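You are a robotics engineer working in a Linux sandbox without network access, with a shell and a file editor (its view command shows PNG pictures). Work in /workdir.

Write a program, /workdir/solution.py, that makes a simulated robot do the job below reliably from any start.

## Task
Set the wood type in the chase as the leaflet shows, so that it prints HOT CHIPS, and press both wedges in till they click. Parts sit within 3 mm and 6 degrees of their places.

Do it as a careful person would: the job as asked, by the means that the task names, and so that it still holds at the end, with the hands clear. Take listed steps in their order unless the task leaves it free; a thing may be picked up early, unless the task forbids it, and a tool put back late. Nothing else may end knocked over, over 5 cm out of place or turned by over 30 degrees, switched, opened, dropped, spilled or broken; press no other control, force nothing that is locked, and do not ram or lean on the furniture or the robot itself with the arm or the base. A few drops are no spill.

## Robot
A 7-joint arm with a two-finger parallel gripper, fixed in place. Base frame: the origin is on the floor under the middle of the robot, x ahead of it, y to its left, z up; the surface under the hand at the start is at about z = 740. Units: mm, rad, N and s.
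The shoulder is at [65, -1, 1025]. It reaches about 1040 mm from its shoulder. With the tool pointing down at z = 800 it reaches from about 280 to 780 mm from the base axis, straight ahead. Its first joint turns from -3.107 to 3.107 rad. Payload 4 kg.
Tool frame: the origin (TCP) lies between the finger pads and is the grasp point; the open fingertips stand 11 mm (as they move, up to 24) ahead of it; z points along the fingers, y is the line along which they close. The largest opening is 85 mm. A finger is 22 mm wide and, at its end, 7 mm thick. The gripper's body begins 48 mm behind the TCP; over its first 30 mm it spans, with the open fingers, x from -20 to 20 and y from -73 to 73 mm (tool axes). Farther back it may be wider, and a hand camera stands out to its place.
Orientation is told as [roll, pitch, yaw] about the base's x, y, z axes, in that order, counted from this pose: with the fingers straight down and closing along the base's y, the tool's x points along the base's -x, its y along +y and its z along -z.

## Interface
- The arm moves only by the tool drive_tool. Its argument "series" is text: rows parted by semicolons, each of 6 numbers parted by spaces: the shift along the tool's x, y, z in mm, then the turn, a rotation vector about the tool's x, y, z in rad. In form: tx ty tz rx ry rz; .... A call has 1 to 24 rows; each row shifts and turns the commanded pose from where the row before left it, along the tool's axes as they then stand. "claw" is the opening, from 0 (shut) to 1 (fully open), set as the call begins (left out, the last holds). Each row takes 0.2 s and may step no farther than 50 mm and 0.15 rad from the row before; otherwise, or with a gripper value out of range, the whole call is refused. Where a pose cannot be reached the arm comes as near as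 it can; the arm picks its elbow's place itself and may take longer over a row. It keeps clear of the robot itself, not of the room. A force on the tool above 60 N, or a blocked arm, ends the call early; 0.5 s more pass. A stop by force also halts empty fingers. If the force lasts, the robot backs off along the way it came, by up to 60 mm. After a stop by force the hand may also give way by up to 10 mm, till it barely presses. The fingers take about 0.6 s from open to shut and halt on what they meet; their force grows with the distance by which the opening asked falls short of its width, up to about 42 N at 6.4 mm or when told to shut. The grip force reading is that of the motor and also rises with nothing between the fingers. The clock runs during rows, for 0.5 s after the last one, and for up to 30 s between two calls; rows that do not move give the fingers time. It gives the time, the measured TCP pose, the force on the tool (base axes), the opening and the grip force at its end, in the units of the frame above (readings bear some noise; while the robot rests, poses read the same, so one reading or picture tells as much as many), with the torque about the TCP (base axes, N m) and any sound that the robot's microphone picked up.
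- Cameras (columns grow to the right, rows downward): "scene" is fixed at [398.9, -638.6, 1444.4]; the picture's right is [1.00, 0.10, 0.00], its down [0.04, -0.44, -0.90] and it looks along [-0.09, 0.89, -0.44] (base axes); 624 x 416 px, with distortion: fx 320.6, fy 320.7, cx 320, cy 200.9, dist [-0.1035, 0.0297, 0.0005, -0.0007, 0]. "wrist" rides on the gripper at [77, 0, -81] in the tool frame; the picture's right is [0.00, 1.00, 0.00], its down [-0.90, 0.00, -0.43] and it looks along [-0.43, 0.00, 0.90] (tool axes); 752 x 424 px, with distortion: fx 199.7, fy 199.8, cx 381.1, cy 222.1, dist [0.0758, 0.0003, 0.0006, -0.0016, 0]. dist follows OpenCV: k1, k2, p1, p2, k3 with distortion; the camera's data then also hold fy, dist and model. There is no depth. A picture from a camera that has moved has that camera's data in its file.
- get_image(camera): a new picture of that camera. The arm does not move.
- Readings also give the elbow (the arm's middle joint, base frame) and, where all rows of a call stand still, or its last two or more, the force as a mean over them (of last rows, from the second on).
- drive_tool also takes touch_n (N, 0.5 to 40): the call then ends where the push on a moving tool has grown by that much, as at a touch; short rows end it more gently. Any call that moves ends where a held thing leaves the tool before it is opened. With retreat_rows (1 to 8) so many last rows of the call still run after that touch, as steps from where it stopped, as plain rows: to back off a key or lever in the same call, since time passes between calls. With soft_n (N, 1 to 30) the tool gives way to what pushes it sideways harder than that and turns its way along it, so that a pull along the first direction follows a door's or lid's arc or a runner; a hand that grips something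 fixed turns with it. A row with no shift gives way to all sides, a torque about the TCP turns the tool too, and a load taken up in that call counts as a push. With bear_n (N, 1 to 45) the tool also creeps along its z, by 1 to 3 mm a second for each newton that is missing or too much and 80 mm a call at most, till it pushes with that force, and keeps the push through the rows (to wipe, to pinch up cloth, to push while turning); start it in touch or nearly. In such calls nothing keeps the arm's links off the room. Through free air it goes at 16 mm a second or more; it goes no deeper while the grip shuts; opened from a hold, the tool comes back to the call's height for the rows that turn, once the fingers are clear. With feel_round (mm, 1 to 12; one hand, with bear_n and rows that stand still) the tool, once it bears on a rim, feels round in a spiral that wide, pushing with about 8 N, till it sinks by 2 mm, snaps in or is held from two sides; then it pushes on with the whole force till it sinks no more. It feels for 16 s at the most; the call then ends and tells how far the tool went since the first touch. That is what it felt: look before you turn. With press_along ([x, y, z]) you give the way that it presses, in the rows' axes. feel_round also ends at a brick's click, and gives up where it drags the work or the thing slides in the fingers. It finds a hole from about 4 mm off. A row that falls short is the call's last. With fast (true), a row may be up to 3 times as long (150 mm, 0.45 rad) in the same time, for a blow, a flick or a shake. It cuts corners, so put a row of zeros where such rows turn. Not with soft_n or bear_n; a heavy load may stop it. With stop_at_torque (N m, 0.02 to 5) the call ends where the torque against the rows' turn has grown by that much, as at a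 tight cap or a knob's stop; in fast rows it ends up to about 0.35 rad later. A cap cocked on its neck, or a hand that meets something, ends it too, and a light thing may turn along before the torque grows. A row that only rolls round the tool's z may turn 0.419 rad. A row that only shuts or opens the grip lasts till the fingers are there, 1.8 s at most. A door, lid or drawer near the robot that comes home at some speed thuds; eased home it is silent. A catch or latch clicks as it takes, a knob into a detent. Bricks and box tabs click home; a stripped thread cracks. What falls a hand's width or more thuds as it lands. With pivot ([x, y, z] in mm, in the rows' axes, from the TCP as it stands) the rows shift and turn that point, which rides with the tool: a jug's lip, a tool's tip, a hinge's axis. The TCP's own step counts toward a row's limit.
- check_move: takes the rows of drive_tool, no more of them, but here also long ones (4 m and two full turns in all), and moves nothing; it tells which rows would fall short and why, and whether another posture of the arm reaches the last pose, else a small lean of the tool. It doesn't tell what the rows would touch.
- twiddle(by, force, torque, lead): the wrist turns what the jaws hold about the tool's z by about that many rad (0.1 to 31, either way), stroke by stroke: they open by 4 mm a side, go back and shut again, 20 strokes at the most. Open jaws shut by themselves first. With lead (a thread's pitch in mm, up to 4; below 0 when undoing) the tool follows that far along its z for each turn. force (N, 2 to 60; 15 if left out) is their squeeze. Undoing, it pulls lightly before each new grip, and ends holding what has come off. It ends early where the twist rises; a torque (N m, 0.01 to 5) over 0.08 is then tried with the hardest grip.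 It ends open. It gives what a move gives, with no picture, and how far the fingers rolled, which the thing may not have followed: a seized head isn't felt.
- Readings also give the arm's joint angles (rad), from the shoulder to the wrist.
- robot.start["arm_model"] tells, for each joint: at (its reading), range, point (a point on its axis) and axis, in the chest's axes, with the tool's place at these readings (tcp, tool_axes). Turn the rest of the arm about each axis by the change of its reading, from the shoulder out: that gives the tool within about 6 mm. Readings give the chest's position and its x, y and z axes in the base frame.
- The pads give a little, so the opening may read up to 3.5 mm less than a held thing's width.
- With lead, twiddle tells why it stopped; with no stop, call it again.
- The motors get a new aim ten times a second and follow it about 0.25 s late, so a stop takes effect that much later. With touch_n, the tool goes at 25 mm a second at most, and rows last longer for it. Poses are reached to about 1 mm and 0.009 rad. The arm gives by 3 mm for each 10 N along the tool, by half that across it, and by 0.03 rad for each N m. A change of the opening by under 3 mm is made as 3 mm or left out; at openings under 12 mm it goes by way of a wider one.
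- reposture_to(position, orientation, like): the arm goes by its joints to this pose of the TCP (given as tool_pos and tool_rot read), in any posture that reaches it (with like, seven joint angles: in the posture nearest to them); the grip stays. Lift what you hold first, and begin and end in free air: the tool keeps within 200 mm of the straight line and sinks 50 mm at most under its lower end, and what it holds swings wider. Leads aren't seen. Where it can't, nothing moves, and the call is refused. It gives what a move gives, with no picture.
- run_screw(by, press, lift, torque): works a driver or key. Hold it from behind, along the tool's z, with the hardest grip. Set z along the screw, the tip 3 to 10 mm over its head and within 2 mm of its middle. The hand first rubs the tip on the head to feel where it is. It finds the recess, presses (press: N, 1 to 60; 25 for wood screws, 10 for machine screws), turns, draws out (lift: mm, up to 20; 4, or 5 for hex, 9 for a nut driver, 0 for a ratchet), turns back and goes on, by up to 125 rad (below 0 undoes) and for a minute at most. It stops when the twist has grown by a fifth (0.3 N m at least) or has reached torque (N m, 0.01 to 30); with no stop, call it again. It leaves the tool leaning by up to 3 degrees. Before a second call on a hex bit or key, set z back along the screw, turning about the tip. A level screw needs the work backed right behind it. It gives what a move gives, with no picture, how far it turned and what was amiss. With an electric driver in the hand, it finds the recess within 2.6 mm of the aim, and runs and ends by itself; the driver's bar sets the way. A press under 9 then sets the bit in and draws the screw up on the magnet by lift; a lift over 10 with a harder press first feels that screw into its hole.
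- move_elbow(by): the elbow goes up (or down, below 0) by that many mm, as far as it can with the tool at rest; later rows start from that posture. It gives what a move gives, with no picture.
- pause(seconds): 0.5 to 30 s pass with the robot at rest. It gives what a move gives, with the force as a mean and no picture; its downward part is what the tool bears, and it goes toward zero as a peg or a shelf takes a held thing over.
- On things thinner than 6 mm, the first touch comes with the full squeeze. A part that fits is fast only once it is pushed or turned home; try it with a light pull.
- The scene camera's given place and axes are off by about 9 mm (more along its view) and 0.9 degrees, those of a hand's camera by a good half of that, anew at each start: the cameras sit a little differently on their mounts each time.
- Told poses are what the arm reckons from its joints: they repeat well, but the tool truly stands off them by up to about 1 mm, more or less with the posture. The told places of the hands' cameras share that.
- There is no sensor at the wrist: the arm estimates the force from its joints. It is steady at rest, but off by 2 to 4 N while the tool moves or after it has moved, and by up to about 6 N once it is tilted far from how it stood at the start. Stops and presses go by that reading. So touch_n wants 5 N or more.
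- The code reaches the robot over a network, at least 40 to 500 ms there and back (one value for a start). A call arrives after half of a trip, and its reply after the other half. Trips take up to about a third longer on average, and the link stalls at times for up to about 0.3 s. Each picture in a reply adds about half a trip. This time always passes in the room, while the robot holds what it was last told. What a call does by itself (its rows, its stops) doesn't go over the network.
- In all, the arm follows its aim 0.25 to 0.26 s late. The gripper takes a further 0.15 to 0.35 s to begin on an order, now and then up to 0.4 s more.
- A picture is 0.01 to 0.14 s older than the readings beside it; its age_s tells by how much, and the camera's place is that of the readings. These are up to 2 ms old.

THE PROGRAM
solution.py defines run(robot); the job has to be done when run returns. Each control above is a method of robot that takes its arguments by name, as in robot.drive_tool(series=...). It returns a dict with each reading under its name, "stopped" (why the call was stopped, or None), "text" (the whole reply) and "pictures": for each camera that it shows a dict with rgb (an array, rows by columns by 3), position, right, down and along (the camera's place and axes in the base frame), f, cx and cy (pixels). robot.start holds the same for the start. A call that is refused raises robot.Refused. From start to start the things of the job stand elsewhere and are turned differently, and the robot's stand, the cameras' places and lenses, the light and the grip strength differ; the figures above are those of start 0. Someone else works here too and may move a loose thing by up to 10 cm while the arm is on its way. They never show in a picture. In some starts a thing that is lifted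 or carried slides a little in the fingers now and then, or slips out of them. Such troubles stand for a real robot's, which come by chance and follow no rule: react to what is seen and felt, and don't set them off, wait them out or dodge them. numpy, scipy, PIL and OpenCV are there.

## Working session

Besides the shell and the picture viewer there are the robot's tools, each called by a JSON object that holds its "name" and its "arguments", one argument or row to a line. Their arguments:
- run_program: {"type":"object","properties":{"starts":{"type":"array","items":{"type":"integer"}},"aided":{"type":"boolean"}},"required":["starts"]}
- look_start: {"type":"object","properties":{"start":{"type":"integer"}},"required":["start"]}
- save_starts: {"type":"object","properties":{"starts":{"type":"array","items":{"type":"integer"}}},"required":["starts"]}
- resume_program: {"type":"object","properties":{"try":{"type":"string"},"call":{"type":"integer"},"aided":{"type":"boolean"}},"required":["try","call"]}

Start 0 reads:
clock: 0.0
tool_pos: [142.8, 437.3, 1064.8]
tool_rot: [0.0, 0.002, 0.0]
force: [0.0, 0.0, 0.0]
wrist_torque: [0.0, 0.0, 0.0]
grip_width: 85.0
finger_force: 0.0
joint angles: [1.325, 0.328, -0.08, 1.4, 0.024, 1.414, 1.738]
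elbow: [98.0, 130.0, 1422.9]
chest position: [-0.1, 0.2, 1024.9]
chest axes: [[1.0, 0.0002, 0.0], [-0.0002, 1.0, 0.0], [0.0, 0.0, 1.0]]
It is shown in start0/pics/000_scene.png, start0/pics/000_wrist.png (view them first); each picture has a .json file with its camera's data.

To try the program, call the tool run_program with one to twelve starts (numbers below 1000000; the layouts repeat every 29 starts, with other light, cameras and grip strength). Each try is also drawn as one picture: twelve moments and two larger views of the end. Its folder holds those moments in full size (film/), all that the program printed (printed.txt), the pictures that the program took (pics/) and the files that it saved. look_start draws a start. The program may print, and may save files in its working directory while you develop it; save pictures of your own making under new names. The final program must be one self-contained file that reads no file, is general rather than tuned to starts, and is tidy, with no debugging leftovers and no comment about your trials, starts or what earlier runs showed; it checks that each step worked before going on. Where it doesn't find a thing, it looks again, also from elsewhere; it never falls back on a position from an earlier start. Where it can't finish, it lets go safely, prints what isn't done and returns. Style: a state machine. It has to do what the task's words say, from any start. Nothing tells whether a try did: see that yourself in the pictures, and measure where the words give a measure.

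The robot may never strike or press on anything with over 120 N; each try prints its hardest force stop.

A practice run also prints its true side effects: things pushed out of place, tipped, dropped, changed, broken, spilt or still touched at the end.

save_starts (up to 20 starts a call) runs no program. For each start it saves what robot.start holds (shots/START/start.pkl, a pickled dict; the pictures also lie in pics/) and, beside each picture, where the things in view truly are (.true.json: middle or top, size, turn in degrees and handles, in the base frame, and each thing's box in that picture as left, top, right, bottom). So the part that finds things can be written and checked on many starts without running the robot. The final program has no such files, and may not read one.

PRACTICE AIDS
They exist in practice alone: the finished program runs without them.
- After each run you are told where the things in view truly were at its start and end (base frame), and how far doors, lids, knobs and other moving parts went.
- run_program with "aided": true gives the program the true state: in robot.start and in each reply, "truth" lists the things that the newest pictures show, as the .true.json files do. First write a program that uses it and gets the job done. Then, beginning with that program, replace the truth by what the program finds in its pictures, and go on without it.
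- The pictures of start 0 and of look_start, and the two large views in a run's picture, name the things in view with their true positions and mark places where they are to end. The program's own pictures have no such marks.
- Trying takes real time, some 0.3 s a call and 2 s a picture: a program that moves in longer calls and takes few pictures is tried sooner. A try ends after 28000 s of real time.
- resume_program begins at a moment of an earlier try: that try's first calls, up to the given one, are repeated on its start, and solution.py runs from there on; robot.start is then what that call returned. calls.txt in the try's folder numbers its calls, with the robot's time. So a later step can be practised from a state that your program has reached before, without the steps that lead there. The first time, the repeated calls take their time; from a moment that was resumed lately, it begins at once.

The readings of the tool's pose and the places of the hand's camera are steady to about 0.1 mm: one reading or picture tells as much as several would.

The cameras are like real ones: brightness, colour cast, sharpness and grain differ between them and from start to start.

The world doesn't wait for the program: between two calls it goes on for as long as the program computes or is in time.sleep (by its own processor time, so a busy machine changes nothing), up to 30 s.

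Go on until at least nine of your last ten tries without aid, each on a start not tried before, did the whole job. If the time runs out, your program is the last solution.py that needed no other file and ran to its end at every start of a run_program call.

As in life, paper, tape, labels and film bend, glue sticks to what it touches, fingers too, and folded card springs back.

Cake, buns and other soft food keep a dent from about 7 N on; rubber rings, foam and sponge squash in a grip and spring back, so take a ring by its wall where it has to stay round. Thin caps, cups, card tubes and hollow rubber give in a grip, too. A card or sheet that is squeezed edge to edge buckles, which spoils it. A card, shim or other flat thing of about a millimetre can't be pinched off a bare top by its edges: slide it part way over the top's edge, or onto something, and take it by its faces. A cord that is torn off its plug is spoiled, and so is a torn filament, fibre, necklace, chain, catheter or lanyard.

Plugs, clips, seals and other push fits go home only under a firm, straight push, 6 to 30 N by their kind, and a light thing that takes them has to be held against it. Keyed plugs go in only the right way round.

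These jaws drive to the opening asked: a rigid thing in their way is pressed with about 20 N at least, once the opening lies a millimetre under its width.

```bash
cd /workdir; ls -laR . | head -50; cat start0/pics/*.json; nproc; free -g; python3 -c "import cv2, scipy, numpy; print(cv2.__version__, scipy.__version__, numpy.__version__)"
```

```text
.:
total 16
drwxr-xr-x  4 agent agent 4096 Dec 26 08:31 .
drwxr-xr-x 22 root  root  4096 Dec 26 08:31 ..
drwxr-xr-x  2 agent agent 4096 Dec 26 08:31 pics
drwxr-xr-x  3 agent agent 4096 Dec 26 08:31 start0

./pics:
total 8
drwxr-xr-x 2 agent agent 4096 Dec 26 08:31 .
drwxr-xr-x 4 agent agent 4096 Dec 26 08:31 ..

./start0:
total 12
drwxr-xr-x 3 agent agent 4096 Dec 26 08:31 .
drwxr-xr-x 4 agent agent 4096 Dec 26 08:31 ..
drwxr-xr-x 2 agent agent 4096 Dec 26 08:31 pics

./start0/pics:
total 876
drwxr-xr-x 2 agent agent   4096 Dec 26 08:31 .
drwxr-xr-x 3 agent agent   4096 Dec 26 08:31 ..
-rw-r--r-- 1 agent agent    272 Jan  1  1970 000_scene.json
-rw-r--r-- 1 agent agent 415829 Jan  1  1970 000_scene.png
-rw-r--r-- 1 agent agent    268 Jan  1  1970 000_wrist.json
-rw-r--r-- 1 agent agent 459549 Jan  1  1970 000_wrist.png
{"position": [398.9, -638.6, 1444.4], "right": [0.9953, 0.0964, 0.0], "down": [0.0422, -0.436, -0.899], "along": [-0.0867, 0.8948, -0.438], "f": 320.6, "cx": 320.0, "cy": 200.9, "fy": 320.7, "dist": [-0.1035, 0.0297, 0.0005, -0.0007, 0], "model": "radial", "age_s": 0.088}{"position": [65.6, 435.8, 1146.6], "right": [0.0017, 1.0, 0.0012], "down": [0.9038, -0.0021, 0.428], "along": [0.428, 0.0003, -0.9038], "f": 199.7, "cx": 381.1, "cy": 222.1, "fy": 199.8, "dist": [0.0758, 0.0003, 0.0006, -0.0016, 0], "model": "radial", "age_s": 0.024}2
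               total        used        free      shared  buff/cache   available
Mem:               3           0           3           0           0           3
Swap:              0           0           0
4.12.0 1.16.1 2.3.5
```

View /workdir/start0/pics/000_scene.png

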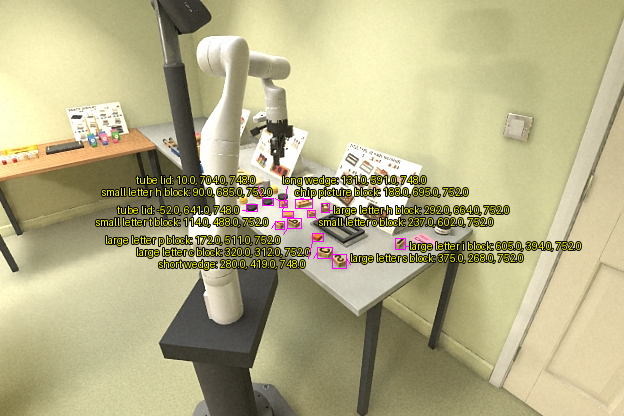

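View /workdir/start0/pics/000_wrist.png

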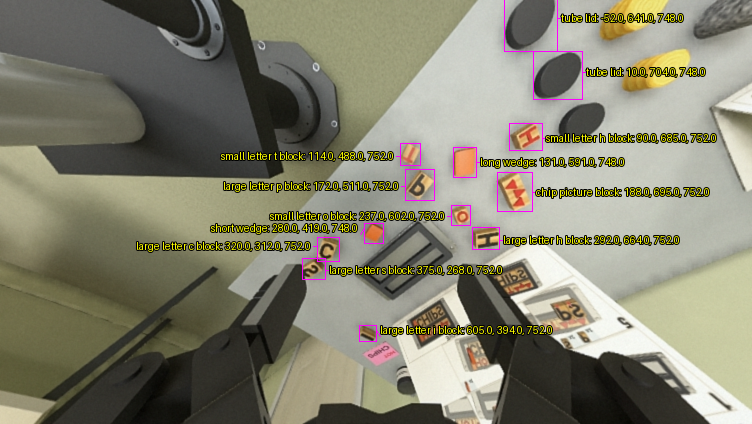

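{"name": "save_starts", "arguments": {
  "starts": [0,1,2,3,4,5,6,7,8,9,10,11,12,13,14]
}}

```text
shots/0: start.pkl, pics/000_scene.true.json, pics/000_wrist.true.json
shots/1: start.pkl, pics/000_scene.true.json, pics/000_wrist.true.json
shots/2: start.pkl, pics/000_scene.true.json, pics/000_wrist.true.json
shots/3: start.pkl, pics/000_scene.true.json, pics/000_wrist.true.json
shots/4: start.pkl, pics/000_scene.true.json, pics/000_wrist.true.json
shots/5: start.pkl, pics/000_scene.true.json, pics/000_wrist.true.json
shots/6: start.pkl, pics/000_scene.true.json, pics/000_wrist.true.json
shots/7: start.pkl, pics/000_scene.true.json, pics/000_wrist.true.json
shots/8: start.pkl, pics/000_scene.true.json, pics/000_wrist.true.json
shots/9: start.pkl, pics/000_scene.true.json, pics/000_wrist.true.json
shots/10: start.pkl, pics/000_scene.true.json, pics/000_wrist.true.json
shots/11: start.pkl, pics/000_scene.true.json, pics/000_wrist.true.json
shots/12: start.pkl, pics/000_scene.true.json, pics/000_wrist.true.json
shots/13: start.pkl, pics/000_scene.true.json, pics/000_wrist.true.json
shots/14: start.pkl, pics/000_scene.true.json, pics/000_wrist.true.json
```

{"name": "look_start", "arguments": {
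  "start": 1
}}

```text
clock: 0.0
tool_pos: [420.1, 307.8, 1080.3]
tool_rot: [0.002, -0.003, -0.002]
force: [0.0, 0.0, 0.0]
wrist_torque: [0.0, 0.0, 0.0]
grip_width: 85.1
finger_force: 0.0
joint angles: [0.693, 0.389, -0.019, 1.26, 0.007, 1.491, 2.429]
elbow: [185.9, 98.1, 1414.2]
chest position: [-0.2, 0.2, 1024.9]
chest axes: [[1.0, 0.0002, 0.0], [-0.0002, 1.0, 0.0], [0.0, 0.0, 1.0]]
pictures: runs/002_start1/pics/000_scene.png, runs/002_start1/pics/000_wrist.png
```

```bash
cd /workdir; ls -R shots/0 runs; cat shots/0/pics/000_wrist.true.json; echo; cat shots/0/pics/000_scene.true.json; python3 -c "
import pickle
d=pickle.load(open('shots/0/start.pkl','rb'))
for k,v in d.items():
    if k=='pictures':
        for c,p in v.items(): print(c,{a:(b if a!='rgb' else b.shape) for a,b in p.items()})
    else: print(k,v)
"
```

```text
runs:
002_start1

runs/002_start1:
pics

runs/002_start1/pics:
000_scene.json
000_scene.png
000_wrist.json
000_wrist.png

shots/0:
pics
start.pkl

shots/0/pics:
000_scene.json
000_scene.png
000_scene.true.json
000_wrist.json
000_wrist.png
000_wrist.true.json
{"time_s": 0.0, "things": [{"name": "chip picture block", "centre": [188.0, 695.0, 752.0], "size": [70.0, 30.0, 23.0], "yaw": -146.0, "tilt": 0, "foot_top_z": [740.0, 763.0], "box": [497, 172, 532, 211]}, {"name": "small letter t block", "centre": [114.0, 488.0, 752.0], "size": [24.0, 30.0, 23.0], "yaw": -116.0, "tilt": 0, "foot_top_z": [740.0, 763.0], "box": [400, 143, 420, 165]}, {"name": "small letter o block", "centre": [237.0, 602.0, 752.0], "size": [26.0, 30.0, 23.0], "yaw": -65.0, "tilt": 0, "foot_top_z": [740.0, 763.0], "box": [451, 205, 470, 225]}, {"name": "small letter h block", "centre": [90.0, 685.0, 752.0], "size": [28.0, 30.0, 23.0], "yaw": 35.0, "tilt": 0, "foot_top_z": [740.0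, 763.0], "box": [509, 123, 542, 150]}, {"name": "large letter s block", "centre": [375.0, 268.0, 752.0], "size": [29.0, 46.0, 23.0], "yaw": -146.0, "tilt": 0, "foot_top_z": [740.0, 763.0], "box": [302, 258, 325, 279]}, {"name": "large letter p block", "centre": [172.0, 511.0, 752.0], "size": [31.0, 46.0, 23.0], "yaw": -125.0, "tilt": 0, "foot_top_z": [740.0, 763.0], "box": [405, 169, 434, 200]}, {"name": "large letter i block", "centre": [605.0, 394.0, 752.0], "size": [18.0, 46.0, 23.0], "yaw": 144.0, "tilt": 0, "foot_top_z": [740.0, 763.0], "box": [359, 325, 376, 341]}, {"name": "large letter h block", "centre": [292.0, 664.0, 752.0], "size": [36.0, 46.0, 23.0], "yaw": 12.0, "tilt": 0, "foot_top_z": [740.0, 763.0], "box": [472, 227, 499, 249]}, {"name": "large letter c block", "centre": [320.0, 312.0, 752.0], "size": [33.0, 46.0, 23.0], "yaw": -112.0, "tilt": 0, "foot_top_z": [740.0, 763.0], "box": [317, 237, 339, 261]}, {"name": "short wedge", "centre": [280.0, 419.0, 748.0], "size": [16.0, 30.0, 34.0], "yaw": 149.0, "tilt": 90, "foot_top_z": [740.0, 756.0], "box": [364, 223, 383, 243]}, {"name": "long wedge", "centre": [131.0, 591.0, 748.0], "size": [16.0, 46.0, 34.0], "yaw": -80.0, "tilt": 90, "foot_top_z": [740.0, 756.0], "box": [453, 147, 476, 177]}, {"name": "tube lid", "centre": [-52.0, 641.0, 748.0], "size": [52.0, 52.0, 16.0], "yaw": -45.0, "tilt": 0, "foot_top_z": [740.0, 756.0], "box": [504, -12, 557, 51]}, {"name": "tube lid", "centre": [10.0, 704.0, 748.0], "size": [52.0, 52.0, 16.0], "yaw": -45.0, "tilt": 0, "foot_top_z": [740.0, 756.0], "box": [533, 51, 582, 99]}]}
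{"time_s": 0.0, "things": [{"name": "chip picture block", "centre": [188.0, 695.0, 752.0], "size": [70.0, 30.0, 23.0], "yaw": -146.0, "tilt": 0, "foot_top_z": [740.0, 763.0], "box": [295, 199, 312, 208]}, {"name": "small letter t block", "centre": [114.0, 488.0, 752.0], "size": [24.0, 30.0, 23.0], "yaw": -116.0, "tilt": 0, "foot_top_z": [740.0, 763.0], "box": [275, 221, 284, 229]}, {"name": "small letter o block", "centre": [237.0, 602.0, 752.0], "size": [26.0, 30.0, 23.0], "yaw": -65.0, "tilt": 0, "foot_top_z": [740.0, 763.0], "box": [307, 210, 315, 217]}, {"name": "small letter h block", "centre": [90.0, 685.0, 752.0], "size": [28.0, 30.0, 23.0], "yaw": 35.0, "tilt": 0, "foot_top_z": [740.0, 763.0], "box": [279, 200, 287, 207]}, {"name": "large letter s block", "centre": [375.0, 268.0, 752.0], "size": [29.0, 46.0, 23.0], "yaw": -146.0, "tilt": 0, "foot_top_z": [740.0, 763.0], "box": [332, 254, 346, 268]}, {"name": "large letter p block", "centre": [172.0, 511.0, 752.0], "size": [31.0, 46.0, 23.0], "yaw": -125.0, "tilt": 0, "foot_top_z": [740.0, 763.0], "box": [287, 218, 301, 228]}, {"name": "large letter i block", "centre": [605.0, 394.0, 752.0], "size": [18.0, 46.0, 23.0], "yaw": 144.0, "tilt": 0, "foot_top_z": [740.0, 763.0], "box": [395, 238, 405, 249]}, {"name": "large letter h block", "centre": [292.0, 664.0, 752.0], "size": [36.0, 46.0, 23.0], "yaw": 12.0, "tilt": 0, "foot_top_z": [740.0, 763.0], "box": [321, 203, 329, 212]}, {"name": "large letter c block", "centre": [320.0, 312.0, 752.0], "size": [33.0, 46.0, 23.0], "yaw": -112.0, "tilt": 0, "foot_top_z": [740.0, 763.0], "box": [317, 247, 332, 258]}, {"name": "short wedge", "centre": [280.0, 419.0, 748.0], "size": [16.0, 30.0, 34.0], "yaw": 149.0, "tilt": 90, "foot_top_z": [740.0, 756.0], "box": [312, 233, 323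, 241]}, {"name": "long wedge", "centre": [131.0, 591.0, 748.0], "size": [16.0, 46.0, 34.0], "yaw": -80.0, "tilt": 90, "foot_top_z": [740.0, 756.0], "box": [282, 211, 293, 217]}, {"name": "tube lid", "centre": [-52.0, 641.0, 748.0], "size": [52.0, 52.0, 16.0], "yaw": -45.0, "tilt": 0, "foot_top_z": [740.0, 756.0], "box": [246, 204, 257, 211]}, {"name": "tube lid", "centre": [10.0, 704.0, 748.0], "size": [52.0, 52.0, 16.0], "yaw": -45.0, "tilt": 0, "foot_top_z": [740.0, 756.0], "box": [262, 198, 273, 205]}]}stopped None
text clock: 0.0
tool_pos: [142.8, 437.3, 1064.8]
tool_rot: [0.0, 0.002, 0.0]
force: [0.0, 0.0, 0.0]
wrist_torque: [0.0, 0.0, 0.0]
grip_width: 85.0
finger_force: 0.0
joint angles: [1.325, 0.328, -0.08, 1.4, 0.024, 1.414, 1.738]
elbow: [98.0, 130.0, 1422.9]
chest position: [-0.1, 0.2, 1024.9]
chest axes: [[1.0, 0.0002, 0.0], [-0.0002, 1.0, 0.0], [0.0, 0.0, 1.0]]
clock 0.0
tool_pos [142.8, 437.3, 1064.8]
tool_rot [0.0, 0.002, 0.0]
force [0.0, 0.0, 0.0]
wrist_torque [0.0, 0.0, 0.0]
grip_width 85.0
finger_force 0.0
joint angles [1.325, 0.328, -0.08, 1.4, 0.024, 1.414, 1.738]
elbow [98.0, 130.0, 1422.9]
chest position [-0.1, 0.2, 1024.9]
chest axes [[1.0, 0.0002, 0.0], [-0.0002, 1.0, 0.0], [0.0, 0.0, 1.0]]
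scene {'position': array([ 398.9, -638.6, 1444.4]), 'right': array([0.9953, 0.0964, 0.    ]), 'down': array([ 0.0422, -0.436 , -0.899 ]), 'along': array([-0.0867,  0.8948, -0.438 ]), 'f': 320.6, 'cx': 320.0, 'cy': 200.9, 'fy': 320.7, 'dist': array([-0.1035,  0.0297,  0.0005, -0.0007,  0.    ]), 'model': 'radial', 'age_s': 0.088, 'rgb': (416, 624, 3)}
wrist {'position': array([  65.6,  435.8, 1146.6]), 'right': array([0.0017, 1.    , 0.0012]), 'down': array([ 0.9038, -0.0021,  0.428 ]), 'along': array([ 4.280e-01,  3.000e-04, -9.038e-01]), 'f': 199.7, 'cx': 381.1, 'cy': 222.1, 'fy': 199.8, 'dist': array([ 0.0758,  0.0003,  0.0006, -0.0016,  0.    ]), 'model': 'radial', 'age_s': 0.024, 'rgb': (424, 752, 3)}
arm_model {'at': [1.32401, 0.32795, -0.07994, 1.40063, 0.02496, 1.41354, 1.73835], 'range': [[-3.05433, 3.05433], [-2.19911, 2.19911], [-3.05433, 3.05433], [0.03491, 2.53073], [-3.05433, 3.05433], [-2.04204, 2.04204], [-3.05433, 3.05433]], 'point': [[60.0, 0.0, -128.4], [65.2, -1.3, 0.0], [87.9, 62.8, 199.2], [98.2, 129.6, 398.5], [126.2, 333.7, 366.2], [143.4, 436.9, 349.6], [143.0, 437.1, 182.2]], 'axis': [[0.0, 0.0, 1.0], [-0.9697, 0.2443, 0.0], [-0.0787, -0.3123, -0.9467], [-0.9851, 0.1702, 0.0257], [-0.1642, -0.974, 0.156], [-0.9861, 0.1664, 0.0011], [0.001, -0.0008, 1.0]], 'slides': [False, False, False, False, False, False, False], 'tcp': [142.9, 437.2, 40.1], 'tool_axes': [[-1.0, -0.0004, 0.001], [-0.0004, 1.0, 0.0008], [-0.001, 0.0008, -1.0]]}
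```

View /workdir/runs/002_start1/pics/000_wrist.png

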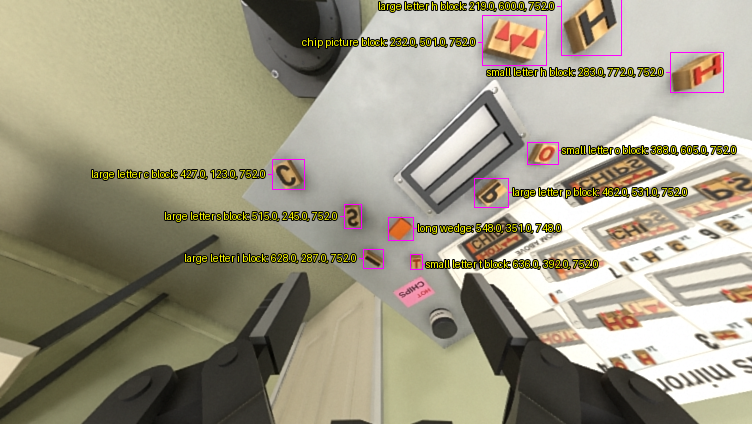

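View /workdir/runs/002_start1/pics/000_scene.png

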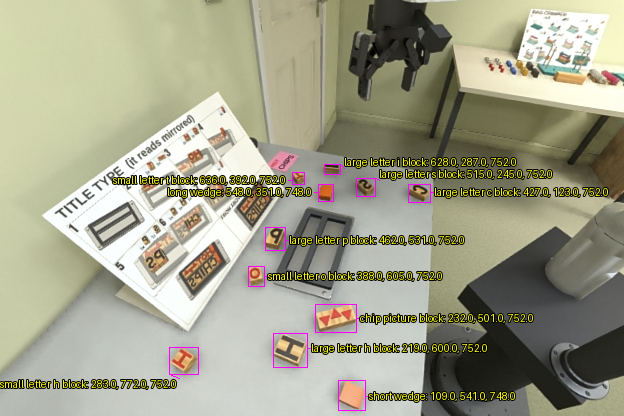

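{"name": "save_starts", "arguments": {
  "starts": [15,16,17,18,19,20,21,22,23,24,25,26,27,28]
}}

```text
shots/15: start.pkl, pics/000_scene.true.json, pics/000_wrist.true.json
shots/16: start.pkl, pics/000_scene.true.json, pics/000_wrist.true.json
shots/17: start.pkl, pics/000_scene.true.json, pics/000_wrist.true.json
shots/18: start.pkl, pics/000_scene.true.json, pics/000_wrist.true.json
shots/19: start.pkl, pics/000_scene.true.json, pics/000_wrist.true.json
shots/20: start.pkl, pics/000_scene.true.json, pics/000_wrist.true.json
shots/21: start.pkl, pics/000_scene.true.json, pics/000_wrist.true.json
shots/22: start.pkl, pics/000_scene.true.json, pics/000_wrist.true.json
shots/23: start.pkl, pics/000_scene.true.json, pics/000_wrist.true.json
shots/24: start.pkl, pics/000_scene.true.json, pics/000_wrist.true.json
shots/25: start.pkl, pics/000_scene.true.json, pics/000_wrist.true.json
shots/26: start.pkl, pics/000_scene.true.json, pics/000_wrist.true.json
shots/27: start.pkl, pics/000_scene.true.json, pics/000_wrist.true.json
shots/28: start.pkl, pics/000_scene.true.json, pics/000_wrist.true.json
```

```bash
cd /workdir; mkdir -p dev; cat > dev/mont.py <<'E'
import cv2, numpy as np, sys
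def mont(ims, cols, scale=1.0):
    h=max(i.shape[0] for i in ims); w=max(i.shape[1] for i in ims)
    rows=(len(ims)+cols-1)//cols
    M=np.zeros((rows*h,cols*w,3),np.uint8)
    for k,i in enumerate(ims):
        if i.ndim==2: i=cv2.cvtColor(i,cv2.COLOR_GRAY2BGR)
        M[k//cols*h:k//cols*h+i.shape[0],k%cols*w:k%cols*w+i.shape[1]]=i
    if scale!=1: M=cv2.resize(M,None,fx=scale,fy=scale,interpolation=cv2.INTER_AREA if scale<1 else cv2.INTER_CUBIC)
    return M
if __name__=='__main__':
    out=sys.argv[1]; cols=int(sys.argv[2]); sc=float(sys.argv[3])
    cv2.imwrite(out,mont([cv2.imread(f) for f in sys.argv[4:]],cols,sc))
E
python3 dev/mont.py dev/m1.png 3 0.85 $(for i in 2 3 4 5 6 7 8 9 10 11 12 13; do echo shots/$i/pics/000_wrist.png; done)
python3 dev/mont.py dev/m2.png 3 1 $(for i in 2 3 4 5 6 7 8 9 10 11 12 13; do echo shots/$i/pics/000_scene.png; done)
```

```text
(no output)
```

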